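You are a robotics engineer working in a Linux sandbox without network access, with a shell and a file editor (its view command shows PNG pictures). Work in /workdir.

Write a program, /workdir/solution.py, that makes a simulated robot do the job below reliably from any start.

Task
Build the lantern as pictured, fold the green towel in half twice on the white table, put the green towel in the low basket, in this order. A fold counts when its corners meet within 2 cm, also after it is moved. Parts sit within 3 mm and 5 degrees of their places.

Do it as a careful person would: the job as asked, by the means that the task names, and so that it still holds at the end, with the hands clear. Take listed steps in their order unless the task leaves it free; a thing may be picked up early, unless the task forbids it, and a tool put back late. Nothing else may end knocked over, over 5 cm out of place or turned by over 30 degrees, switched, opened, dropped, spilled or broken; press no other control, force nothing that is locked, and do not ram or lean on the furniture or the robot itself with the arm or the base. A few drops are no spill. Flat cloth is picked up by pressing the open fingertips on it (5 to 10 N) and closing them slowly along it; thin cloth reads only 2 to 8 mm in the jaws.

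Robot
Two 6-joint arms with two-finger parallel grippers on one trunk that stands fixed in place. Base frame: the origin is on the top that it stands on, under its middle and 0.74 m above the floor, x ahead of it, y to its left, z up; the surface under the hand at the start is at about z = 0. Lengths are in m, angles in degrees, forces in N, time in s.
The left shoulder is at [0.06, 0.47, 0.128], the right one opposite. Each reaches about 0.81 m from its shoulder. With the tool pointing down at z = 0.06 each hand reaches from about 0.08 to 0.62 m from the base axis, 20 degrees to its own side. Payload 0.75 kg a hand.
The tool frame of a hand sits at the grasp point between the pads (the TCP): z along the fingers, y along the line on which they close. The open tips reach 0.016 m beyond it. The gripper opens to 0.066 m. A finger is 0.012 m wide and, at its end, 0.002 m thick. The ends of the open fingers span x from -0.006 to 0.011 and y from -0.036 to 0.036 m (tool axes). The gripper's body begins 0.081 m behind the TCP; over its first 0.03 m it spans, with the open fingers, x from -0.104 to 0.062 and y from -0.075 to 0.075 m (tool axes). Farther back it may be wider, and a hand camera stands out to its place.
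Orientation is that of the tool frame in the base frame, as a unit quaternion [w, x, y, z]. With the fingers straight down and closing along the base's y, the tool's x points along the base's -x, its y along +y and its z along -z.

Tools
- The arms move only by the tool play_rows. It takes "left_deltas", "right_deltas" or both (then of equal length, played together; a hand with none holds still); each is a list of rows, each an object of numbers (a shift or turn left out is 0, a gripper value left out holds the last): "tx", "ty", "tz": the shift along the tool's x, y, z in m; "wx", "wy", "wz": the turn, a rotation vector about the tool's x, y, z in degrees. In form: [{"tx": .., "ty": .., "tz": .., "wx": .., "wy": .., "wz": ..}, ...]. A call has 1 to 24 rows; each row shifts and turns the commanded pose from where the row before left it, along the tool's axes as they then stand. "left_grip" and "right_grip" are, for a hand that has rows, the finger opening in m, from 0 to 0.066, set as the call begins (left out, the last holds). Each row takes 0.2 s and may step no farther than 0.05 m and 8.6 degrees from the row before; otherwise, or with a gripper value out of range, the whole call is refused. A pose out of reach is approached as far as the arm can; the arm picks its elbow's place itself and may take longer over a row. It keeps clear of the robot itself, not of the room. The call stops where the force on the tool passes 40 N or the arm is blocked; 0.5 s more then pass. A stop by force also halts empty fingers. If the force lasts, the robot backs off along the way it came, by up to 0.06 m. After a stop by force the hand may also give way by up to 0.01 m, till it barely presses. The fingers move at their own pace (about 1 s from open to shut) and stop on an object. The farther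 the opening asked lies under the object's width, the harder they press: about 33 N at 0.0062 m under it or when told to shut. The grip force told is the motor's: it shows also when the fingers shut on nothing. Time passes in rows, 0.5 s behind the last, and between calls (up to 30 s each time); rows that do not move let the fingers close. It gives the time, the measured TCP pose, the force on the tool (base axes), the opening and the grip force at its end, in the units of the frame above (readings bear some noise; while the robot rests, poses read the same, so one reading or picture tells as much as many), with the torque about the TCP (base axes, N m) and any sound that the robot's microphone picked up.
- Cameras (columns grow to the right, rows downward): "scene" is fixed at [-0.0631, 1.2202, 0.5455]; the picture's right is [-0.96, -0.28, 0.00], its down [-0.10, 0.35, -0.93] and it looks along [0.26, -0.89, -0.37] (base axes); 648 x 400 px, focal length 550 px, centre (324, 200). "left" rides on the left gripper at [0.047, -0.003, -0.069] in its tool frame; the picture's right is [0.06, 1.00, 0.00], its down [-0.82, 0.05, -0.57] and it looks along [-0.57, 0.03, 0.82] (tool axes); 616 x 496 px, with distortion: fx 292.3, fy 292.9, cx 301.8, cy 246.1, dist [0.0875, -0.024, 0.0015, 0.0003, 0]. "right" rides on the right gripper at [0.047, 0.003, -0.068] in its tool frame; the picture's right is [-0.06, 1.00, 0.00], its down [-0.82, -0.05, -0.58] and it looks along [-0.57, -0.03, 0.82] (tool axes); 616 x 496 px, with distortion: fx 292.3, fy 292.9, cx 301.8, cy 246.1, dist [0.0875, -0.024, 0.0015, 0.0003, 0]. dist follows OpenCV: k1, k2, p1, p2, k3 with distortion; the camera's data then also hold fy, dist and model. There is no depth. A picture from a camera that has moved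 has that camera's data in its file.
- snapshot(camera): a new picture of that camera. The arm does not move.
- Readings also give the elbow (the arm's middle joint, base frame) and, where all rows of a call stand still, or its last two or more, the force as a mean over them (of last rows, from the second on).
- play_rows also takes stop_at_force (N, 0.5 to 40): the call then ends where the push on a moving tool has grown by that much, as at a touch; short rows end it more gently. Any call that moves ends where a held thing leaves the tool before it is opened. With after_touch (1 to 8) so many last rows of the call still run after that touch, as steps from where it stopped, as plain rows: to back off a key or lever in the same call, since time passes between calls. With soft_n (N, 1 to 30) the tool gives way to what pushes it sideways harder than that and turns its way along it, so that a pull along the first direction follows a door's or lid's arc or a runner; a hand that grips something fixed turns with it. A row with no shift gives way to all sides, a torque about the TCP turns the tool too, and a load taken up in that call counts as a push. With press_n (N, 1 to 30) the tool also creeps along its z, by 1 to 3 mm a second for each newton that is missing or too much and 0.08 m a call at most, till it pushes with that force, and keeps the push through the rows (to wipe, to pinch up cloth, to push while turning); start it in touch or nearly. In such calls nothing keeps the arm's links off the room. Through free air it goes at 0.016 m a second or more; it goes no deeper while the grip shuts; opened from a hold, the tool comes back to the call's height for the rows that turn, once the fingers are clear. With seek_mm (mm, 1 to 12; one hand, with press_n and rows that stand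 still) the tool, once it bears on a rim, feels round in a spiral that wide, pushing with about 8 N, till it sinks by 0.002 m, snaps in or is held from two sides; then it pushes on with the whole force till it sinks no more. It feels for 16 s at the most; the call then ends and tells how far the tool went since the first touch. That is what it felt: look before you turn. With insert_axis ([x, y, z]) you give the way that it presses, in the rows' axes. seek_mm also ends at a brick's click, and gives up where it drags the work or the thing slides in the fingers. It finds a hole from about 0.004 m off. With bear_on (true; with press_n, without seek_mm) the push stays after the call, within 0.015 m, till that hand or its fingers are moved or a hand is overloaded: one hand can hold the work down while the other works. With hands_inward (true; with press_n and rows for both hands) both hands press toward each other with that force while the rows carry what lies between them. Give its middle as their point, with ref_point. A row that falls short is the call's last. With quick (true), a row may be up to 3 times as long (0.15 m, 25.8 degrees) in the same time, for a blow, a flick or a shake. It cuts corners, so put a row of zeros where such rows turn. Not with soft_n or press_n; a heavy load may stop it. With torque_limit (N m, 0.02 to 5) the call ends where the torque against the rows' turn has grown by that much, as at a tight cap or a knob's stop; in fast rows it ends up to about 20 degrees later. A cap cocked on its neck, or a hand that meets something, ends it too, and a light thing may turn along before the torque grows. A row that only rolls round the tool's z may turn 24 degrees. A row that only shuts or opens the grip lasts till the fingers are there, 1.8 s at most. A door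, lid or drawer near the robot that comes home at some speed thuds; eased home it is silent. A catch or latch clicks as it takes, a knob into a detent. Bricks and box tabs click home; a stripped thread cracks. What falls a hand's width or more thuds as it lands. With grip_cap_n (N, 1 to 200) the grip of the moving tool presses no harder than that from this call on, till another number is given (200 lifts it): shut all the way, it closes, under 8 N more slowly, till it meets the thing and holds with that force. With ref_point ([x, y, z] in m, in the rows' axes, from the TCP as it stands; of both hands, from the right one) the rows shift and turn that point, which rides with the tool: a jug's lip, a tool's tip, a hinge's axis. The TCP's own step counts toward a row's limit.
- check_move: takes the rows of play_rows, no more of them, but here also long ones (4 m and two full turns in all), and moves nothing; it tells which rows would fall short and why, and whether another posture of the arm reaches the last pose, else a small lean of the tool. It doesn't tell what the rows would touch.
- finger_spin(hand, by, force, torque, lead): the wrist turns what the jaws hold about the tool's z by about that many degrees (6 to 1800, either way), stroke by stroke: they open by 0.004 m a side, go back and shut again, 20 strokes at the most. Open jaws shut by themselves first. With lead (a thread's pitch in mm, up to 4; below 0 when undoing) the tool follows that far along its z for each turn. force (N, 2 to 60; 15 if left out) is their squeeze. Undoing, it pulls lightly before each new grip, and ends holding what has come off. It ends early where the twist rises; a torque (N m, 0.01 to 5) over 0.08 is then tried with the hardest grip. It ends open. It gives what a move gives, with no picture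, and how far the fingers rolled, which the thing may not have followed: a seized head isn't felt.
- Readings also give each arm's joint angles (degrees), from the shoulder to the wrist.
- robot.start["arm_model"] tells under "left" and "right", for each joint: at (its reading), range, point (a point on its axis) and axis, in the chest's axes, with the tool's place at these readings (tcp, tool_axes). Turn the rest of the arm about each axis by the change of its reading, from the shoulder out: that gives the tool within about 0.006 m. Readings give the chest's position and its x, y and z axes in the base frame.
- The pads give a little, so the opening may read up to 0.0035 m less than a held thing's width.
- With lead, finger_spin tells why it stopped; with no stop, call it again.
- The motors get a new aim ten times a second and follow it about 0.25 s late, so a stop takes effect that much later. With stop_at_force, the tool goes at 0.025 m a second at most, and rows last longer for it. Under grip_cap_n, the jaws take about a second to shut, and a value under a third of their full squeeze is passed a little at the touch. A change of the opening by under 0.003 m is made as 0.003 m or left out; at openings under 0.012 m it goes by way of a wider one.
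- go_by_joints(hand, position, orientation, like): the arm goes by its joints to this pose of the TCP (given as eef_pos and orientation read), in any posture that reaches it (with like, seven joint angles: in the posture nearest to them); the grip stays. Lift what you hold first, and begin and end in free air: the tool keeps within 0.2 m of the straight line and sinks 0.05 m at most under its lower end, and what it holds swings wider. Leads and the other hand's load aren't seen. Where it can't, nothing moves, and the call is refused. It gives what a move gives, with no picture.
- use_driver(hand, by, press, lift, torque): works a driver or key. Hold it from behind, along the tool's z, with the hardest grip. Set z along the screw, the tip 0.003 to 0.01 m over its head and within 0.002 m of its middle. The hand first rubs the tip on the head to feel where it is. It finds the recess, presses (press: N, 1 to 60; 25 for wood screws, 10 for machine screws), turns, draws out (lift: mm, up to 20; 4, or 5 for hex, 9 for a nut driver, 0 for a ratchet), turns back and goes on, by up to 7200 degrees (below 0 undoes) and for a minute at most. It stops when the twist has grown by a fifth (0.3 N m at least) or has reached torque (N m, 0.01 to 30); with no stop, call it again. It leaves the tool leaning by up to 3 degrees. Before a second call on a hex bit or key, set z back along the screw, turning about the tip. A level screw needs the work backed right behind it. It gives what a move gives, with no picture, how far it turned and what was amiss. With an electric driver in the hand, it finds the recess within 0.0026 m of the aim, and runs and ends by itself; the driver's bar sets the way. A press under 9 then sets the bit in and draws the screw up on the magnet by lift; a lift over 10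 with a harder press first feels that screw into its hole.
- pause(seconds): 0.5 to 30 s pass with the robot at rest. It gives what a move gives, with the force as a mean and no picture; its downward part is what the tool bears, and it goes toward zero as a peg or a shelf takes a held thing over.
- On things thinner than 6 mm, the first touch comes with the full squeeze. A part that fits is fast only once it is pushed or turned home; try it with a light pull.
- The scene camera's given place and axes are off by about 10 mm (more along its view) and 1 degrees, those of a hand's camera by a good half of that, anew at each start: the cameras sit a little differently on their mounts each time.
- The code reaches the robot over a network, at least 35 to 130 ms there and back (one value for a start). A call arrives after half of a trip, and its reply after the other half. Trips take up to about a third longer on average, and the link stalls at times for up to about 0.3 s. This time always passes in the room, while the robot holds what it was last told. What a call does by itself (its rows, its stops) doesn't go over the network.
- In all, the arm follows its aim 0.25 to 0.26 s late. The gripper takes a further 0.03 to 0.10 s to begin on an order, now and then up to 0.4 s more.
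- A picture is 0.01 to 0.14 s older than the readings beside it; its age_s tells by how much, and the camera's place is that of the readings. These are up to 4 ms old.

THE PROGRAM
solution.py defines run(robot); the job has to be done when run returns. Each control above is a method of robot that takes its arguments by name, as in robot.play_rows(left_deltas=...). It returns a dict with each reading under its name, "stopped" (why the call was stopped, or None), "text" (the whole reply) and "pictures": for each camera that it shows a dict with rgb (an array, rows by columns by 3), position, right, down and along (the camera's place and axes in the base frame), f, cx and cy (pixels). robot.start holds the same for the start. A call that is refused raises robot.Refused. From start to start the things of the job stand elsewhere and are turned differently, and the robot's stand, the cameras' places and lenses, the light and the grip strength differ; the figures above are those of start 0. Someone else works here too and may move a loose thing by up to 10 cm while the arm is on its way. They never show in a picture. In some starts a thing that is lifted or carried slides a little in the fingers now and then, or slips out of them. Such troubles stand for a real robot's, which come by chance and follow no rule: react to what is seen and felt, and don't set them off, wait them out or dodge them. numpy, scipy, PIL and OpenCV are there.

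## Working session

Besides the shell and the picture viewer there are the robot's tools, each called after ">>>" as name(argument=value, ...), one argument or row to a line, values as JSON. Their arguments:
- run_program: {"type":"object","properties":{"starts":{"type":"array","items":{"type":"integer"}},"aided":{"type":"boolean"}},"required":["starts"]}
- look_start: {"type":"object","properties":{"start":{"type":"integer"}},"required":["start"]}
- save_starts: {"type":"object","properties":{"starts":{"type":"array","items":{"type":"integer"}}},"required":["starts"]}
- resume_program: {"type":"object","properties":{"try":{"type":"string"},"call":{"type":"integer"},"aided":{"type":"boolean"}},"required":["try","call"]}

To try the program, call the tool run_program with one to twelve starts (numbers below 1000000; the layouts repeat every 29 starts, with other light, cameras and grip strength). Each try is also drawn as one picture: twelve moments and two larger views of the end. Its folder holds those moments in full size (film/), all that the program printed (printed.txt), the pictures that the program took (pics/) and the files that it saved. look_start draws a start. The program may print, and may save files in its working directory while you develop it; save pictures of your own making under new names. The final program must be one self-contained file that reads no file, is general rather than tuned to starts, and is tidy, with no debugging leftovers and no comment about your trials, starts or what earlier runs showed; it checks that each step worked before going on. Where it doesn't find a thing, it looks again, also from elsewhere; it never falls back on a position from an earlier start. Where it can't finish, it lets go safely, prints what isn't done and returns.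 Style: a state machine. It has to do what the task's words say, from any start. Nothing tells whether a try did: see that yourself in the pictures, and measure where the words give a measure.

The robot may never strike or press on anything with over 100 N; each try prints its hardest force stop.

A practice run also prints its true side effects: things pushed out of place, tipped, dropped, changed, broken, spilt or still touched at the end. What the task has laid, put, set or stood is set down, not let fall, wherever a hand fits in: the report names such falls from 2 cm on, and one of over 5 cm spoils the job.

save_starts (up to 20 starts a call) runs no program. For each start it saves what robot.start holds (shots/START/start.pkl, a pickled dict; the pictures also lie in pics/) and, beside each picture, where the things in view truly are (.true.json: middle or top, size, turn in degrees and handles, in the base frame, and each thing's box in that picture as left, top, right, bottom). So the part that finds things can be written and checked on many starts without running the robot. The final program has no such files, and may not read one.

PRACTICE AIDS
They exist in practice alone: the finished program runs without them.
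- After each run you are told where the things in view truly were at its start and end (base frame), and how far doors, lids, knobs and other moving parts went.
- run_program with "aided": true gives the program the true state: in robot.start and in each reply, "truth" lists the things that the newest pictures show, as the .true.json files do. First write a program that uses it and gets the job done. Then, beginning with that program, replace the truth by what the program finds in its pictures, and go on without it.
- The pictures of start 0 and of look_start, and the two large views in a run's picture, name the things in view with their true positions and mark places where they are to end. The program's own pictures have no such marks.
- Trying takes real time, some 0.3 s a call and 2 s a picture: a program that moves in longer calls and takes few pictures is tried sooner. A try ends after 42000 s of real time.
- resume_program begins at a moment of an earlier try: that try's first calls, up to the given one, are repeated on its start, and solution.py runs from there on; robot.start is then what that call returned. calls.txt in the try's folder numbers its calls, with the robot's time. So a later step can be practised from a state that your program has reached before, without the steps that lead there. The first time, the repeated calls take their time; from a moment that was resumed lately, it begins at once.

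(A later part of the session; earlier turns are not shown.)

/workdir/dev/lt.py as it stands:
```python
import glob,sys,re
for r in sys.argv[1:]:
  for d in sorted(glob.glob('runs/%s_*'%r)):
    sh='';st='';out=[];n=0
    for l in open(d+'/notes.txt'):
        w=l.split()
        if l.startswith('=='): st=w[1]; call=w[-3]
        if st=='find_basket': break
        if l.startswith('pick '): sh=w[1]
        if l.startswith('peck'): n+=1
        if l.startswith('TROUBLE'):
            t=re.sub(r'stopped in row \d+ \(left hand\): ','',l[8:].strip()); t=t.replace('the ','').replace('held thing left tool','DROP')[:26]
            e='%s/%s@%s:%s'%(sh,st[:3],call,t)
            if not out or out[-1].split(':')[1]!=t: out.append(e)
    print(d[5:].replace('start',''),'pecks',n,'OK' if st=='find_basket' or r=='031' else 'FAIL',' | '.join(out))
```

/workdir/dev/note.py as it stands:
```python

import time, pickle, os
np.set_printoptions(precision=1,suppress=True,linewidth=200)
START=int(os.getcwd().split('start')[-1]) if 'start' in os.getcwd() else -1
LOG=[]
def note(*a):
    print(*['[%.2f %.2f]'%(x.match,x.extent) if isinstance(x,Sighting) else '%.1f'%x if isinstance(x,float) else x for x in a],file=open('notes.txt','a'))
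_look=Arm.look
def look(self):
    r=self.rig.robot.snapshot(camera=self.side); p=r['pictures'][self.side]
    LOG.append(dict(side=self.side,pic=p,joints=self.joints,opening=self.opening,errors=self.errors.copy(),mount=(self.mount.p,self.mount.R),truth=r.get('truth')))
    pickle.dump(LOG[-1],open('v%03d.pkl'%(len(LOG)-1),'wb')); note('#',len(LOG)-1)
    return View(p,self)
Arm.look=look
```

>>> run_program(
  starts=[209,210,211,212,213,214,215,216,217,221,222,229],
  aided=true,
)

```text
start 209: the program ran to its end; ended at 793 s after 457 calls; force stops 0; side effects: none; picture: runs/106_start209/film.png
truly, at the start (base frame, m): lantern foot middle [0.349, 0.245, 0.015], turned 161.0 degrees; lantern cup middle [0.264, 0.349, 0.007], turned 180.0 degrees; lantern tealight middle [0.23, 0.44, 0.009], turned -58.0 degrees; lantern glass middle [0.45, 0.496, 0.035], turned 28.0 degrees; lantern band middle [0.503, 0.371, 0.008], turned 5.0 degrees; lantern crown middle [0.37, 0.379, 0.013], turned -78.0 degrees; green towel middle [0.371, -0.062, 0.004], its own corners [[0.237, -0.296, 0.003], [0.378, -0.171, 0.008], [0.489, 0.18, 0.003], [0.402, -0.003, 0.008]], 81% lying open; white table top [0.35, -0.05, 0.0], turned -90.0 degrees; low basket top [0.432, -0.413, 0.004], turned -90.0 degrees; leaflet middle [0.635, -0.053, 0.133], turned -92.0 degrees; laundry powder box middle [0.7, 0.3, 0.118], turned -90.0 degrees
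truly, at the end (base frame, m): lantern foot middle [0.33, 0.49, 0.015], turned -157.0 degrees; lantern glass middle [0.33, 0.491, 0.059], turned -21.0 degrees; lantern band middle [0.33, 0.491, 0.032], turned 103.0 degrees; lantern crown middle [0.33, 0.492, 0.1], turned -47.0 degrees; green towel middle [0.416, -0.403, 0.017], its own corners [[0.308, -0.34, 0.007], [0.305, -0.341, 0.012], [0.292, -0.346, 0.018], [0.312, -0.337, 0.024]], 27% lying open; white table top [0.35, -0.05, 0.0], turned -90.0 degrees; low basket top [0.432, -0.413, 0.004], turned -90.0 degrees; low basket middle [0.432, -0.413, 0.034], turned -90.0 degrees; parts bin middle [0.395, -0.61, 0.063], turned -90.0 degrees; lid middle [0.7, -0.4, 0.249], turned -90.0 degrees; parts bin middle [0.65, 0.51, 0.063], turned -90.0 degrees; fabric softener middle [0.7, -0.4, 0.132], turned -90.0 degrees; laundry powder box middle [0.7, 0.3, 0.118], turned -90.0 degrees
truly, parts that move: washing machine start button slides from 0 (shut) to 2 (open) mm: -0 at the start, -0 to -0 on the way, -0 at the end
pick_part: the tealight has been moved
open_flap: the fingers have missed the towel
Done.

start 210: the program ran to its end; ended at 649 s after 382 calls; force stops 0; side effects: none; picture: runs/106_start210/film.png
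truly, at the start (base frame, m): lantern foot middle [0.139, 0.131, 0.015], turned 148.0 degrees; lantern cup middle [0.267, 0.408, 0.007], turned -86.0 degrees; lantern tealight middle [0.35, 0.235, 0.009], turned -60.0 degrees; lantern glass middle [0.539, 0.198, 0.035], turned 155.0 degrees; lantern band middle [0.445, 0.315, 0.008], turned 156.0 degrees; green towel middle [0.371, -0.112, 0.004], its own corners [[0.238, -0.346, 0.003], [0.378, -0.221, 0.008], [0.489, 0.13, 0.003], [0.402, -0.053, 0.008]], 81% lying open; white table top [0.35, -0.1, 0.0], turned -90.0 degrees; low basket top [0.408, -0.45, 0.004], turned -89.0 degrees; laundry powder box middle [0.7, 0.25, 0.118], turned -90.0 degrees; leaflet middle [0.653, -0.1, 0.133], turned -87.0 degrees
truly, at the end (base frame, m): lantern foot middle [0.379, 0.422, 0.015], turned -144.0 degrees; lantern glass middle [0.38, 0.423, 0.059], turned 172.0 degrees; lantern band middle [0.38, 0.423, 0.032], turned 170.0 degrees; lantern crown middle [0.381, 0.423, 0.1], turned 126.0 degrees; green towel middle [0.391, -0.442, 0.017], its own corners [[0.279, -0.379, 0.007], [0.273, -0.388, 0.012], [0.274, -0.381, 0.018], [0.284, -0.374, 0.023]], 27% lying open; white table top [0.35, -0.1, 0.0], turned -90.0 degrees; low basket top [0.408, -0.45, 0.004], turned -89.0 degrees; low basket middle [0.408, -0.45, 0.034], turned -89.0 degrees; parts bin middle [0.395, -0.66, 0.063], turned -90.0 degrees; parts bin middle [0.65, 0.46, 0.063], turned -90.0 degrees; fabric softener middle [0.7, -0.45, 0.132], turned -90.0 degrees
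truly, parts that move: washing machine start button slides from 0 (shut) to 2 (open) mm: -0 at the start, -0 to -0 on the way, -0 at the end
Done.

start 211: the program ran to its end; ended at 712 s after 414 calls; force stops 0; side effects: none; picture: runs/106_start211/film.png
truly, at the start (base frame, m): lantern foot middle [0.117, 0.14, 0.015], turned 4.0 degrees; lantern cup middle [0.349, 0.216, 0.007], turned -60.0 degrees; lantern tealight middle [0.499, 0.31, 0.009], turned -14.0 degrees; lantern glass middle [0.501, 0.219, 0.035], turned 113.0 degrees; lantern band middle [0.291, 0.386, 0.008], turned 102.0 degrees; lantern crown middle [0.021, 0.237, 0.013], turned -83.0 degrees; green towel middle [0.343, -0.126, 0.004], its own corners [[0.21, -0.36, 0.003], [0.351, -0.235, 0.008], [0.461, 0.116, 0.003], [0.374, -0.067, 0.008]], 81% lying open; white table top [0.35, -0.1, 0.0], turned -90.0 degrees; low basket top [0.459, -0.453, 0.004], turned -87.0 degrees; leaflet middle [0.638, -0.085, 0.133], turned -92.0 degrees; laundry powder box middle [0.7, 0.25, 0.118], turned -90.0 degrees
truly, at the end (base frame, m): lantern foot middle [0.404, 0.435, 0.015], turned 79.0 degrees; lantern glass middle [0.404, 0.435, 0.059], turned 140.0 degrees; lantern band middle [0.404, 0.435, 0.032], turned 109.0 degrees; lantern crown middle [0.404, 0.436, 0.1], turned 11.0 degrees; green towel middle [0.445, -0.441, 0.017], its own corners [[0.333, -0.386, 0.007], [0.331, -0.386, 0.013], [0.317, -0.397, 0.018], [0.334, -0.385, 0.024]], 27% lying open; white table top [0.35, -0.1, 0.0], turned -90.0 degrees; low basket top [0.459, -0.453, 0.004], turned -87.0 degrees; low basket middle [0.459, -0.453, 0.034], turned -87.0 degrees; parts bin middle [0.395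, -0.66, 0.063], turned -90.0 degrees; lid middle [0.7, -0.45, 0.249], turned -90.0 degrees; parts bin middle [0.65, 0.46, 0.063], turned -90.0 degrees; fabric softener middle [0.7, -0.45, 0.132], turned -90.0 degrees
truly, parts that move: washing machine start button slides from 0 (shut) to 2 (open) mm: -0 at the start, -0 to -0 on the way, -0 at the end
pick_part: stopped in row 4 (left hand): the held thing left the tool
pick_part: stopped in row 4 (left hand): the held thing left the tool
Done.

start 212: the program ran to its end; ended at 942 s after 534 calls; force stops 1, the hardest at 50 N; side effects: none; picture: runs/106_start212/film.png
truly, at the start (base frame, m): lantern foot middle [0.141, 0.184, 0.015], turned -78.0 degrees; lantern cup middle [0.386, 0.445, 0.007], turned -2.0 degrees; lantern tealight middle [0.081, 0.289, 0.009], turned 32.0 degrees; lantern glass middle [0.552, 0.216, 0.035], turned -13.0 degrees; lantern band middle [0.272, 0.33, 0.008], turned -167.0 degrees; lantern crown middle [0.343, 0.22, 0.013], turned 152.0 degrees; green towel middle [0.371, -0.112, 0.004], its own corners [[0.238, -0.346, 0.003], [0.378, -0.221, 0.008], [0.489, 0.13, 0.003], [0.402, -0.053, 0.008]], 81% lying open; white table top [0.35, -0.1, 0.0], turned -90.0 degrees; low basket top [0.389, -0.456, 0.004], turned -91.0 degrees; leaflet middle [0.656, -0.124, 0.133], turned -90.0 degrees; laundry powder box middle [0.7, 0.25, 0.118], turned -90.0 degrees; low basket middle [0.389, -0.456, 0.034], turned -91.0 degrees; parts bin middle [0.65, 0.46, 0.063], turned -90.0 degrees
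truly, at the end (base frame, m): lantern foot middle [0.277, 0.452, 0.015], turned -11.0 degrees; lantern glass middle [0.277, 0.452, 0.059], turned -1.0 degrees; lantern band middle [0.277, 0.452, 0.032], turned -121.0 degrees; lantern crown middle [0.278, 0.453, 0.1], turned -173.0 degrees; green towel middle [0.248, 0.066, 0.007], its own corners [[0.199, -0.168, 0.004], [0.167, -0.16, 0.005], [0.172, 0.291, 0.005], [0.203, 0.289, 0.003]], 53% lying open; white table top [0.35, -0.1, 0.0], turned -90.0 degrees; low basket top [0.389, -0.456, 0.004], turned -91.0 degrees; low basket middle [0.389, -0.456, 0.034], turned -91.0 degrees
truly, parts that move: washing machine start button slides from 0 (shut) to 2 (open) mm: -0 at the start, -0 to -0 on the way, -0 at the end
fit_part: stopped in row 3 (left hand): the force on the tool passed its limit at 50 N (the readings are from after the stop)
fold_once: the fingers have missed the towel
check_fold: the corners do not meet
check_fold: the corners do not meet
open_fold: the towel does not do as it should

start 213: the program ran to its end; ended at 644 s after 393 calls; force stops 0; side effects: none; picture: runs/106_start213/film.png
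truly, at the start (base frame, m): lantern foot middle [0.25, 0.448, 0.015], turned -96.0 degrees; lantern cup middle [0.178, 0.316, 0.007], turned -46.0 degrees; lantern tealight middle [0.347, 0.595, 0.009], turned -167.0 degrees; lantern glass middle [0.366, 0.498, 0.035], turned 93.0 degrees; lantern band middle [0.582, 0.506, 0.008], turned 28.0 degrees; lantern crown middle [0.403, 0.371, 0.013], turned 5.0 degrees; green towel middle [0.371, 0.088, 0.004], its own corners [[0.238, -0.146, 0.003], [0.378, -0.021, 0.008], [0.489, 0.33, 0.003], [0.402, 0.147, 0.008]], 81% lying open; white table top [0.35, 0.1, 0.0], turned -90.0 degrees; low basket top [0.367, -0.256, 0.004], turned -89.0 degrees; low basket middle [0.367, -0.256, 0.034], turned -89.0 degrees; leaflet middle [0.631, 0.076, 0.133], turned -93.0 degrees; laundry powder box middle [0.7, 0.45, 0.118], turned -90.0 degrees
truly, at the end (base frame, m): lantern foot middle [0.222, 0.634, 0.015], turned -44.0 degrees; lantern glass middle [0.222, 0.634, 0.059], turned 130.0 degrees; lantern band middle [0.223, 0.634, 0.032], turned -138.0 degrees; lantern crown middle [0.222, 0.635, 0.1], turned 64.0 degrees; green towel middle [0.329, 0.221, 0.003], its own corners [[0.185, -0.01, 0.003], [0.477, -0.011, 0.011], [0.471, 0.446, 0.003], [0.176, 0.446, 0.008]], 100% lying open; white table top [0.35, 0.1, 0.0], turned -90.0 degrees; low basket top [0.367, -0.256, 0.004], turned -89.0 degrees; low basket middle [0.367, -0.256, 0.034], turned -89.0 degrees; parts bin middle [0.395, -0.46, 0.063], turned -90.0 degrees
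truly, parts that move: washing machine start button slides from 0 (shut) to 2 (open) mm: -0 at the start, -0 to -0 on the way, -0 at the end; washing machine power button slides from 0 (shut) to 2 (open) mm: -0 at the start, -0 to -0 on the way, -0 at the end
pick_part: the band has been moved
pick_part: the fingers have missed the band
open_flap: the fingers have missed the towel
fold_once: a corner of the towel is not where it was
fold_once: a corner of the towel is not where it was
fold_once: a corner of the towel is not where it was
fold_once: a corner of the towel is not where it was
fold_once: a corner of the towel is not where it was
fold_once: a corner of the towel is not where it was
fold_once: the towel does not do as it should

start 214: the program ran to its end; ended at 745 s after 443 calls; force stops 1, the hardest at 40 N; side effects: none; picture: runs/106_start214/film.png
truly, at the start (base frame, m): lantern foot middle [0.187, 0.151, 0.015], turned 120.0 degrees; lantern cup middle [0.524, 0.125, 0.007], turned -84.0 degrees; lantern tealight middle [0.304, 0.174, 0.009], turned 174.0 degrees; lantern glass middle [0.411, 0.269, 0.035], turned -107.0 degrees; lantern band middle [0.347, 0.455, 0.008], turned 5.0 degrees; lantern crown middle [0.53, 0.238, 0.013], turned -146.0 degrees; green towel middle [0.371, -0.112, 0.004], its own corners [[0.237, -0.346, 0.003], [0.378, -0.221, 0.008], [0.489, 0.13, 0.003], [0.402, -0.053, 0.008]], 81% lying open; white table top [0.35, -0.1, 0.0], turned -90.0 degrees; low basket top [0.377, -0.463, 0.004], turned -90.0 degrees; leaflet middle [0.661, -0.132, 0.133], turned -91.0 degrees; low basket middle [0.377, -0.463, 0.034], turned -90.0 degrees; laundry powder box middle [0.7, 0.25, 0.118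], turned -90.0 degrees
truly, at the end (base frame, m): lantern foot middle [0.244, 0.386, 0.015], turned 164.0 degrees; lantern glass middle [0.244, 0.387, 0.059], turned -92.0 degrees; lantern band middle [0.245, 0.386, 0.032], turned -16.0 degrees; lantern crown middle [0.244, 0.387, 0.1], turned -155.0 degrees; green towel middle [0.362, -0.453, 0.016], its own corners [[0.251, -0.393, 0.007], [0.247, -0.391, 0.013], [0.247, -0.388, 0.019], [0.258, -0.383, 0.025]], 27% lying open; white table top [0.35, -0.1, 0.0], turned -90.0 degrees; low basket top [0.377, -0.463, 0.004], turned -90.0 degrees; low basket middle [0.377, -0.463, 0.034], turned -90.0 degrees; parts bin middle [0.395, -0.66, 0.063], turned -90.0 degrees; washing machine start button middle [0.214, 0.745, 0.021], slid to -0.0 (shut 0.0, open 0.002); parts bin middle [0.65, 0.46, 0.063], turned -90.0 degrees; fabric softener middle [0.7, -0.45, 0.132], turned -90.0 degrees
truly, parts that move: washing machine start button slides from 0 (shut) to 2 (open) mm: -0 at the start, -0 to -0 on the way, -0 at the end
fit_part: stopped in row 2 (left hand): the force on the tool passed its limit at 40 N (the readings are from after the stop)
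pick_part: the tealight has been moved
pick_part: the fingers have missed the band
Done.

start 215: the program ran to its end; ended at 852 s after 486 calls; force stops 0; side effects: none; picture: runs/106_start215/film.png
truly, at the start (base frame, m): lantern foot middle [0.16, 0.131, 0.015], turned -118.0 degrees; lantern cup middle [0.277, 0.189, 0.007], turned 27.0 degrees; lantern tealight middle [0.507, 0.171, 0.009], turned -15.0 degrees; lantern glass middle [0.342, 0.339, 0.035], turned 134.0 degrees; lantern band middle [0.543, 0.304, 0.008], turned -126.0 degrees; lantern crown middle [0.166, 0.352, 0.013], turned 25.0 degrees; green towel middle [0.328, -0.108, 0.004], its own corners [[0.206, -0.348, 0.003], [0.341, -0.216, 0.008], [0.435, 0.139, 0.003], [0.357, -0.047, 0.008]], 81% lying open; white table top [0.35, -0.1, 0.0], turned -90.0 degrees; low basket top [0.364, -0.454, 0.004], turned -88.0 degrees; leaflet middle [0.644, -0.091, 0.133], turned -88.0 degrees; low basket middle [0.364, -0.454, 0.034], turned -88.0 degrees; laundry powder box middle [0.7, 0.25, 0.118], turned -90.0 degrees
truly, at the end (base frame, m): lantern foot middle [0.417, 0.437, 0.015], turned -50.0 degrees; lantern glass middle [0.417, 0.438, 0.059], turned 153.0 degrees; lantern band middle [0.419, 0.438, 0.032], turned -115.0 degrees; lantern crown middle [0.417, 0.438, 0.1], turned 67.0 degrees; green towel middle [0.341, -0.45, 0.016], its own corners [[0.225, -0.396, 0.007], [0.219, -0.392, 0.016], [0.224, -0.391, 0.021], [0.242, -0.387, 0.024]], 27% lying open; white table top [0.35, -0.1, 0.0], turned -90.0 degrees; low basket top [0.364, -0.454, 0.004], turned -88.0 degrees; low basket middle [0.364, -0.454, 0.034], turned -88.0 degrees; parts bin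 middle [0.395, -0.66, 0.063], turned -90.0 degrees; lid middle [0.7, -0.45, 0.249], turned -90.0 degrees; parts bin middle [0.65, 0.46, 0.063], turned -90.0 degrees; fabric softener middle [0.7, -0.45, 0.132], turned -90.0 degrees
truly, parts that move: washing machine start button slides from 0 (shut) to 2 (open) mm: -0 at the start, -0 to -0 on the way, -0 at the end
fit_part: the tealight does not go in
pick_part: the fingers have missed the band
Done.

start 216: the program ran to its end; ended at 640 s after 390 calls; force stops 0; side effects: none; picture: runs/106_start216/film.png
truly, at the start (base frame, m): lantern foot middle [0.314, 0.181, 0.015], turned -98.0 degrees; lantern cup middle [0.3, 0.396, 0.007], turned 127.0 degrees; lantern tealight middle [0.38, 0.299, 0.009], turned 3.0 degrees; lantern glass middle [0.47, 0.228, 0.035], turned -88.0 degrees; lantern band middle [0.474, 0.323, 0.008], turned -30.0 degrees; lantern crown middle [0.202, 0.253, 0.013], turned -41.0 degrees; green towel middle [0.387, -0.113, 0.004], its own corners [[0.254, -0.347, 0.003], [0.395, -0.222, 0.008], [0.505, 0.129, 0.003], [0.418, -0.054, 0.008]], 81% lying open; white table top [0.35, -0.1, 0.0], turned -90.0 degrees; low basket top [0.399, -0.453, 0.004], turned -90.0 degrees; laundry powder box middle [0.7, 0.25, 0.118], turned -90.0 degrees; leaflet middle [0.648, -0.105, 0.133], turned -93.0 degrees; parts bin middle [0.65, 0.46, 0.063], turned -90.0 degrees
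truly, at the end (base frame, m): lantern foot middle [0.406, 0.432, 0.015], turned -56.0 degrees; lantern glass middle [0.407, 0.432, 0.059], turned -63.0 degrees; lantern band middle [0.407, 0.431, 0.032], turned -14.0 degrees; lantern crown middle [0.408, 0.433, 0.1], turned 9.0 degrees; green towel middle [0.389, -0.449, 0.017], its own corners [[0.282, -0.386, 0.007], [0.28, -0.387, 0.012], [0.264, -0.39, 0.018], [0.282, -0.382, 0.024]], 27% lying open; white table top [0.35, -0.1, 0.0], turned -90.0 degrees; low basket top [0.399, -0.453, 0.004], turned -90.0 degrees; low basket middle [0.399, -0.453, 0.034], turned -90.0 degrees; parts bin middle [0.395, -0.66, 0.063], turned -90.0 degrees; lid middle [0.7, -0.45, 0.249], turned -90.0 degrees; parts bin middle [0.65, 0.46, 0.063], turned -90.0 degrees; fabric softener middle [0.7, -0.45, 0.132], turned -90.0 degrees
truly, parts that move: washing machine start button slides from 0 (shut) to 2 (open) mm: -0 at the start, -0 to -0 on the way, -0 at the end
pick_part: the tealight has been moved
pick_part: stopped in row 4 (left hand): the held thing left the tool
Done.

start 217: the program ran to its end; ended at 801 s after 481 calls; force stops 0; side effects: none; picture: runs/106_start217/film.png
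truly, at the start (base frame, m): lantern foot middle [0.416, 0.208, 0.015], turned -89.0 degrees; lantern cup middle [0.208, 0.188, 0.007], turned -88.0 degrees; lantern tealight middle [0.214, 0.041, 0.009], turned 145.0 degrees; lantern glass middle [0.154, 0.304, 0.035], turned 5.0 degrees; lantern band middle [0.316, 0.342, 0.008], turned 150.0 degrees; lantern crown middle [0.524, 0.315, 0.013], turned 101.0 degrees; green towel middle [0.388, -0.112, 0.004], its own corners [[0.251, -0.344, 0.003], [0.394, -0.221, 0.008], [0.509, 0.128, 0.003], [0.42, -0.054, 0.008]], 81% lying open; white table top [0.35, -0.1, 0.0], turned -90.0 degrees; low basket top [0.405, -0.469, 0.004], turned -91.0 degrees; leaflet middle [0.654, -0.117, 0.133], turned -86.0 degrees; low basket middle [0.405, -0.469, 0.034], turned -91.0 degrees; laundry powder box middle [0.7, 0.25, 0.118], turned -90.0 degrees
truly, at the end (base frame, m): lantern foot middle [0.395, 0.438, 0.015], turned -67.0 degrees; lantern glass middle [0.395, 0.438, 0.059], turned 61.0 degrees; lantern band middle [0.396, 0.438, 0.032], turned -167.0 degrees; lantern crown middle [0.395, 0.438, 0.1], turned -167.0 degrees; green towel middle [0.385, -0.464, 0.016], its own corners [[0.276, -0.405, 0.007], [0.271, -0.398, 0.013], [0.263, -0.401, 0.019], [0.284, -0.4, 0.026]], 27% lying open; white table top [0.35, -0.1, 0.0], turned -90.0 degrees; low basket top [0.405, -0.469, 0.004], turned -91.0 degrees; low basket middle [0.405, -0.469, 0.034], turned -91.0 degrees; parts bin middle [0.395, -0.66, 0.063], turned -90.0 degrees; lid middle [0.7, -0.45, 0.249], turned -90.0 degrees; parts bin middle [0.65, 0.46, 0.063], turned -90.0 degrees; fabric softener middle [0.7, -0.45, 0.132], turned -90.0 degrees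; laundry powder box middle [0.7, 0.25, 0.118], turned -90.0 degrees
truly, parts that move: washing machine start button slides from 0 (shut) to 2 (open) mm: -0 at the start, -0 to -0 on the way, -0 at the end
place_foot: the foot has been moved
place_foot: stopped in row 7 (left hand): the held thing left the tool
place_foot: the foot has been moved
fit_part: stopped in row 6 (left hand): the held thing left the tool
check_part: the cup does not sit in its place
pick_part: the cup has been moved
Done.

start 221: the program ran to its end; ended at 687 s after 404 calls; force stops 0; side effects: none; picture: runs/106_start221/film.png
truly, at the start (base frame, m): lantern foot middle [0.22, 0.243, 0.015], turned 10.0 degrees; lantern cup middle [0.56, 0.276, 0.007], turned 143.0 degrees; lantern tealight middle [0.473, 0.512, 0.009], turned -40.0 degrees; lantern glass middle [0.501, 0.367, 0.035], turned 1.0 degrees; lantern band middle [0.318, 0.545, 0.008], turned 138.0 degrees; lantern crown middle [0.392, 0.353, 0.013], turned -160.0 degrees; green towel middle [0.371, -0.012, 0.004], its own corners [[0.237, -0.246, 0.003], [0.378, -0.121, 0.008], [0.489, 0.23, 0.003], [0.402, 0.047, 0.008]], 81% lying open; white table top [0.35, 0.0, 0.0], turned -90.0 degrees; low basket top [0.39, -0.364, 0.004], turned -91.0 degrees; laundry powder box middle [0.7, 0.35, 0.118], turned -90.0 degrees; leaflet middle [0.662, 0.006, 0.133], turned -92.0 degrees; low basket middle [0.39, -0.364, 0.034], turned -91.0 degrees; parts bin middle [0.65, 0.56, 0.063], turned -90.0 degrees
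truly, at the end (base frame, m): lantern foot middle [0.397, 0.481, 0.015], turned 64.0 degrees; lantern glass middle [0.397, 0.48, 0.059], turned 17.0 degrees; lantern crown middle [0.397, 0.481, 0.1], turned -138.0 degrees; green towel middle [0.373, -0.359, 0.016], its own corners [[0.265, -0.294, 0.007], [0.256, -0.295, 0.012], [0.253, -0.301, 0.019], [0.272, -0.293, 0.024]], 26% lying open; white table top [0.35, 0.0, 0.0], turned -90.0 degrees; low basket top [0.39, -0.364, 0.004], turned -91.0 degrees; low basket middle [0.39, -0.364, 0.034], turned -91.0 degrees; parts bin middle [0.395, -0.56, 0.063], turned -90.0 degrees; lid middle [0.7, -0.35, 0.249], turned -90.0 degrees; fabric softener middle [0.7, -0.35, 0.132], turned -90.0 degrees; laundry powder box middle [0.7, 0.35, 0.118], turned -90.0 degrees
fold_once: the fingers have missed the towel
Done.

start 222: the program ran to its end; ended at 726 s after 417 calls; force stops 0; side effects: none; picture: runs/106_start222/film.png
truly, at the start (base frame, m): lantern cup middle [0.279, 0.53, 0.007], turned 154.0 degrees; lantern tealight middle [0.551, 0.475, 0.009], turned -55.0 degrees; lantern glass middle [0.467, 0.395, 0.035], turned 24.0 degrees; lantern band middle [0.285, 0.616, 0.008], turned -81.0 degrees; lantern crown middle [0.273, 0.359, 0.013], turned 15.0 degrees; green towel middle [0.384, 0.084, 0.004], its own corners [[0.235, -0.141, 0.003], [0.385, -0.026, 0.008], [0.519, 0.317, 0.003], [0.42, 0.14, 0.008]], 81% lying open; white table top [0.35, 0.1, 0.0], turned -90.0 degrees; low basket top [0.371, -0.259, 0.004], turned -92.0 degrees; parts bin middle [0.395, -0.46, 0.063], turned -90.0 degrees; low basket middle [0.371, -0.259, 0.034], turned -92.0 degrees; parts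 bin middle [0.65, -0.46, 0.063], turned -90.0 degrees; lid middle [0.7, -0.25, 0.249], turned -90.0 degrees; fabric softener middle [0.7, -0.25, 0.132], turned -90.0 degrees
truly, at the end (base frame, m): lantern foot middle [0.411, 0.605, 0.015], turned -126.0 degrees; lantern glass middle [0.412, 0.606, 0.059], turned 54.0 degrees; lantern band middle [0.412, 0.606, 0.032], turned -92.0 degrees; lantern crown middle [0.412, 0.606, 0.1], turned 62.0 degrees; green towel middle [0.348, -0.251, 0.016], its own corners [[0.244, -0.172, 0.007], [0.233, -0.174, 0.011], [0.244, -0.179, 0.019], [0.26, -0.171, 0.024]], 27% lying open; white table top [0.35, 0.1, 0.0], turned -90.0 degrees; low basket top [0.371, -0.259, 0.004], turned -92.0 degrees; parts bin middle [0.395, -0.46, 0.063], turned -90.0 degrees; low basket middle [0.371, -0.259, 0.034], turned -92.0 degrees; parts bin middle [0.65, -0.46, 0.063], turned -90.0 degrees; lid middle [0.7, -0.25, 0.249], turned -90.0 degrees; laundry powder box middle [0.7, 0.45, 0.118], turned -90.0 degrees
fit_part: the tealight does not go in
Done.

start 229: the program ran to its end; ended at 602 s after 390 calls; force stops 0; side effects: none; picture: runs/106_start229/film.png
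truly, at the start (base frame, m): lantern foot middle [0.25, 0.51, 0.015], turned 92.0 degrees; lantern cup middle [0.289, 0.637, 0.007], turned 18.0 degrees; lantern tealight middle [0.455, 0.515, 0.009], turned 28.0 degrees; lantern glass middle [0.413, 0.386, 0.035], turned -54.0 degrees; lantern band middle [0.353, 0.486, 0.008], turned -2.0 degrees; lantern crown middle [0.24, 0.386, 0.013], turned 20.0 degrees; green towel middle [0.371, 0.088, 0.004], its own corners [[0.237, -0.146, 0.003], [0.378, -0.021, 0.008], [0.489, 0.33, 0.003], [0.402, 0.147, 0.008]], 81% lying open; white table top [0.35, 0.1, 0.0], turned -90.0 degrees; low basket top [0.35, -0.254, 0.004], turned -90.0 degrees; parts bin middle [0.395, -0.46, 0.063], turned -90.0 degrees; low basket middle [0.35, -0.254, 0.034], turned -90.0 degrees; parts bin middle [0.65, -0.46, 0.063], turned -90.0 degrees; lid middle [0.7, -0.25, 0.249], turned -90.0 degrees; fabric softener middle [0.7, -0.25, 0.132], turned -90.0 degrees
truly, at the end (base frame, m): lantern foot middle [0.399, 0.617, 0.015], turned 170.0 degrees; lantern glass middle [0.399, 0.618, 0.059], turned -18.0 degrees; lantern band middle [0.4, 0.618, 0.032], turned 20.0 degrees; lantern crown middle [0.399, 0.618, 0.1], turned 68.0 degrees; green towel middle [0.326, 0.221, 0.003], its own corners [[0.183, -0.008, 0.003], [0.475, -0.012, 0.008], [0.467, 0.445, 0.003], [0.173, 0.448, 0.009]], 100% lying open; white table top [0.35, 0.1, 0.0], turned -90.0 degrees; low basket top [0.35, -0.254, 0.004], turned -90.0 degrees; low basket middle [0.35, -0.254, 0.034], turned -90.0 degrees; parts bin middle [0.395, -0.46, 0.063], turned -90.0 degrees
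place_foot: stopped in row 6 (left hand): the held thing left the tool
place_foot: the foot has been moved
fold_once: a corner of the towel is not where it was
fold_once: a corner of the towel is not where it was
fold_once: a corner of the towel is not where it was
fold_once: a corner of the towel is not where it was
fold_once: a corner of the towel is not where it was
fold_once: a corner of the towel is not where it was
fold_once: a corner of the towel is not where it was
fold_once: the towel does not do as it should
```

```bash
cd /workdir; python3 dev/st.py 106 | cut -c1-210 | grep -v "fold_once@.*not whe" ; python3 dev/lt.py 106
```

```text
start209 ! open(l0.0 l0.0 l0.0 !the fingers have missed the towe! 18) let_(18) open(l3.7 18) open(r4.3 11) slid(10)
   fold_once@320 F11 F11 w6.7/4.5 g-5,-2 g2,-1 | 1-0 0,-6 2-3 -1,-9 top 20  seen 1,1 0,-3  seen 2,-8 4,-8
   fold_twice@366 F-0 w9.2 g-0,-2 | 0,-6 2,-23 0,-4 MAX 23 top 43  seen -5,26 -3,5 slid(42)
   pick_up_towel@421 F1 w9.5 | 0,2 -2,3 -7,19 MAX 20 top 373
   lay_in_basket@440  | -3,-1 -16,-6 4,3 MAX 21 top 47 END end
start210  open(l3.6 18) open(r4.2 10) slid(10)
   fold_once@265 F2 F9 w3.9/4.2 g-16,2 g-0,-1 | 1-0 8,-7 2-3 -1,-10 top 20  seen 6,0 9,-6  seen 1,-10 3,-7
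   fold_twice@313 F12 w11.4 g-8,5 | 7,-7 1,-13 -1,-3 MAX 13 top 40  seen -4,17 -4,7
   pick_up_towel@346 F1 w10.5 | 6,1 -2,10 -3,24 MAX 24 top 370
   lay_in_basket@366  | -6,-9 -5,-2 5,5 MAX 17 top 43 END end
start211 !! open(l3.5 18) open(r5.4 10) slid(10)
   fold_once@280 F5 F6 w8.6/4.9 g-8,5 g-2,-3 | 1-0 -1,-5 2-3 0,-8 top 18  seen 1,2 1,-3  seen 0,-7 3,-6
   fold_twice@327 F3 w10.8 g-2,-4 | -1,-5 6,-21 1,-4 MAX 21 top 40  seen -4,23 2,4 slid(40)
   pick_up_towel@378 F2 w10.3 | -4,-1 -2,5 -11,19 MAX 21 top 373
   lay_in_basket@396  | -2,0 -16,-11 1,1 MAX 20 top 44 END end
start212 ! open(l0.0 l3.5 18) open(r5.5 9) slid(10)
   fold_once@303 F10 F11 w2.7/6.2 !the fingers have missed the towe! | 1-0 255,13 2-3 260,-7 top 38 let_(12) slid(9)
   fold_once@360 F9 F11 w8.2/4.7 g-11,5 g-2,-2 | 1-0 5,-14 2-3 -8,-17 top 22  seen -1,1 4,-14  seen -6,-15 -4,-17
   open_fold@402 r6.2 l7.0 | 224,-2 261,443 4,455 MAX 514 top 42 slid(42) slid(42)
   fold_once@489 F13 F12 w11.3/5.9 g-11,5 g1,-1 | 1-0 -32,8 2-3 -32,1 top 28  seen 1,1 -28,11  seen -2,-1 -28,4 END end
start213 !! open(l5.1 18) open(r0.0 r0.0 r0.0 !the fingers have missed the towe! 18) let_(19) open(r5.8 20) slid(11)
start214 !!! open(l3.4 18) open(r3.8 10) slid(10)
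   fold_once@303 F6 F10 w4.2/4.2 g-8,-0 g-1,-2 | 1-0 -3,-5 2-3 -2,-8 top 21  seen 0,-1 1,-6  seen -1,-6 1,-6
   fold_twice@355 F6 w11.5 g-5,-3 | -5,-6 -8,-11 -9,1 MAX 13 top 36  seen -1,21 -4,13 slid(36)
   pick_up_towel@409 F1 w9.9 | -14,14 -18,18 -19,30 MAX 35 top 372
   lay_in_basket@427  | -4,2 -4,5 7,10 MAX 13 top 40 END end
start215 !! open(l0.0 l0.8 l4.8 18) open(r5.6 10) slid(10)
   fold_once@349 F6 F10 w4.2/3.9 g-12,1 g-1,0 | 1-0 -5,-7 2-3 -3,-7 top 24  seen -1,-1 -3,-5  seen -1,-5 1,-6 slid(23)
   fold_twice@419 F-2 w9.0 g2,1 | -6,-7 -8,-15 -7,2 MAX 17 top 43  seen 0,25 -1,8
   pick_up_towel@453 F2 w9.5 | -12,7 -13,9 -10,23 MAX 25 top 377
   lay_in_basket@470  | -6,4 -1,5 17,9 MAX 23 top 41 END end
start216 !! open(l3.5 18) open(r4.0 25) slid(13)
   fold_once@276 F5 F12 w7.7/4.0 g-9,-0 g1,-6 | 1-0 0,-5 2-3 -1,-9 top 20  seen 0,1 -2,-2  seen 1,-6 3,-6
   fold_twice@324 F6 w9.1 g-2,-4 | 0,-6 2,-24 -1,-6 MAX 24 top 43  seen -5,27 -2,6
   pick_up_towel@355 F1 w9.9 | 0,2 -1,3 -5,18 MAX 18 top 372
   lay_in_basket@374  | -2,-1 -18,-4 0,4 MAX 19 top 44 END end
start217 !!!!!! open(l5.5 18) open(r4.8 10) slid(10)
   fold_once@347 F11 F11 w3.8/4.1 g-2,-7 g-1,-10 | 1-0 -2,-3 2-3 -5,-7 top 23  seen 2,0 -3,-3  seen -2,-5 2,-7
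   fold_twice@395 F7 w8.6 g-5,-6 | -4,-4 -6,-20 -1,1 MAX 21 top 43  seen 5,26 3,10 slid(43)
   pick_up_towel@448 F1 w9.4 | -10,0 -11,2 -8,17 MAX 18 top 377
   lay_in_basket@465  | -5,7 -13,4 8,5 MAX 21 top 44 END end
start221  open(l3.8 18) open(r3.8 11) slid(10)
   fold_once@249 F3 F8 w2.5/4.2 !the fingers have missed the towe! | 1-0 261,11 2-3 260,-5 top 39 let_(11)
   fold_once@289 F7 F10 w6.1/4.2 g-14,2 g-9,-6 | 1-0 -2,-4 2-3 1,-4 top 19  seen 1,0 -1,-1  seen 2,-4 4,-4
   fold_twice@336 F0 w8.9 g0,-5 | -1,-4 4,-20 1,-1 MAX 20 top 43  seen -5,20 -2,10
   pick_up_towel@366 F2 w9.7 | -6,0 -5,5 -8,18 MAX 19 top 371
   lay_in_basket@385  | -9,-1 -12,-7 7,1 MAX 20 top 49 END end
start222 ! open(l3.2 18) open(r3.8 11) slid(10)
   fold_once@313 F8 F10 w3.8/6.3 g-5,1 g1,-3 | 1-0 -1,-3 2-3 8,-5 top 16  seen -1,2 1,-2  seen 8,-3 9,-5
   fold_twice@353 F-3 w9.8 g-2,-1 | -1,-2 9,-8 -1,4 MAX 15 top 38  seen -2,8 -2,14
   pick_up_towel@380 F3 w9.8 | -4,-4 2,2 -6,16 MAX 20 top 365
   lay_in_basket@398  | -11,-2 0,-7 16,1 MAX 27 top 44 END end
start229 !! open(l3.6 18) open(r3.2 8) slid(9)
106_209 pecks 5 OK tealight/pic@75:tealight has been moved
106_210 pecks 5 OK 
106_211 pecks 5 OK band/pic@119:DROP
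106_212 pecks 10 OK tealight/fit@88:force on tool passed its l
106_213 pecks 5 OK glass/pic@113:band has been moved | band/pic@122:fingers have missed band
106_214 pecks 7 OK cup/fit@64:force on tool passed its l | cup/pic@97:tealight has been moved | band/pic@149:fingers have missed band
106_215 pecks 17 OK tealight/fit@86:tealight does not go in | band/pic@178:fingers have missed band
106_216 pecks 5 OK tealight/pic@72:tealight has been moved | band/pic@126:DROP
106_217 pecks 5 OK foot/pla@60:foot has been moved | foot/pla@69:DROP | foot/pla@82:foot has been moved | cup/fit@124:DROP | cup/che@128:cup does not sit in its pl | cup/pic@138:cup has been moved
106_221 pecks 5 OK 
106_222 pecks 18 OK tealight/fit@82:tealight does not go in
106_229 pecks 5 OK foot/pla@60:DROP | foot/pla@72:foot has been moved
```

```bash
cd /workdir && wc -l src/*.py && cat mk.sh && ls dev | head -100
```

```text
   110 src/10_geometry.py
   159 src/20_camera.py
   249 src/30_arm.py
   299 src/40_parts.py
   491 src/50_lantern.py
   182 src/60_cloth.py
   513 src/70_towel.py
   172 src/90_job.py
  2175 total
#!/bin/bash
# usage: mk.sh [python lines]  builds the practice solution.py from src/*, the practice hooks and the given lines
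cd /workdir; (cat src/*.py dev/note.py dev/hooks.py; for x in "$@"; do if [ -f "$x" ]; then cat "$x"; else echo "$x"; fi; done) > solution.py; python3 -c "import ast;ast.parse(open('/workdir/solution.py').read())" && wc -l solution.py
70_orderA.py
90_orderA.py
all.sh
base0.py
bs.py
cal1.py
cal2.py
cal3.py
cal4.py
cal5.py
cal6.py
carry.py
cloth_lib.py
common.py
cy.py
cyc.py
cyc2.py
cyc3.py
cyc4.py
cyc5.py
data.py
e1.py
e10.py
e2.py
e3.py
e4.py
e5.py
e6.py
e7.py
e8.py
e9.py
exp_band.py
exp_cloth1.py
exp_cloth2.py
exp_cloth3.py
exp_cloth4.py
exp_cloth5.py
exp_cloth6.py
exp_cloth7.py
exp_cloth8.py
exp_fine.py
exp_fric.py
exp_l1.py
exp_step.py
exp_tv.py
f1.py
f2.py
from031.py
gm.py
hooks.py
hs.py
kin0.py
lib.py
lt.py
m.sh
montage.py
mosaic.py
moved.py
n.sh
note.py
old_60.py
old_70.py
p_band.py
p_ly.py
pp.sh
r068.py
relay.py
sc.py
show.py
st.py
t.sh
t_basket.py
t_cal.py
t_cal2.py
t_chart.py
t_cloth.py
t_col.py
t_cup.py
t_lay.py
t_ly.py
t_p2.py
t_parts.py
t_rims.py
t_roll.py
t_survey.py
t_tea.py
t_tea2.py
t_zoom.py
truth.py
tw.py
v.py
vc.py
vis0.py
vv.py
vz.py
x.py
x1.py
xb.py
```

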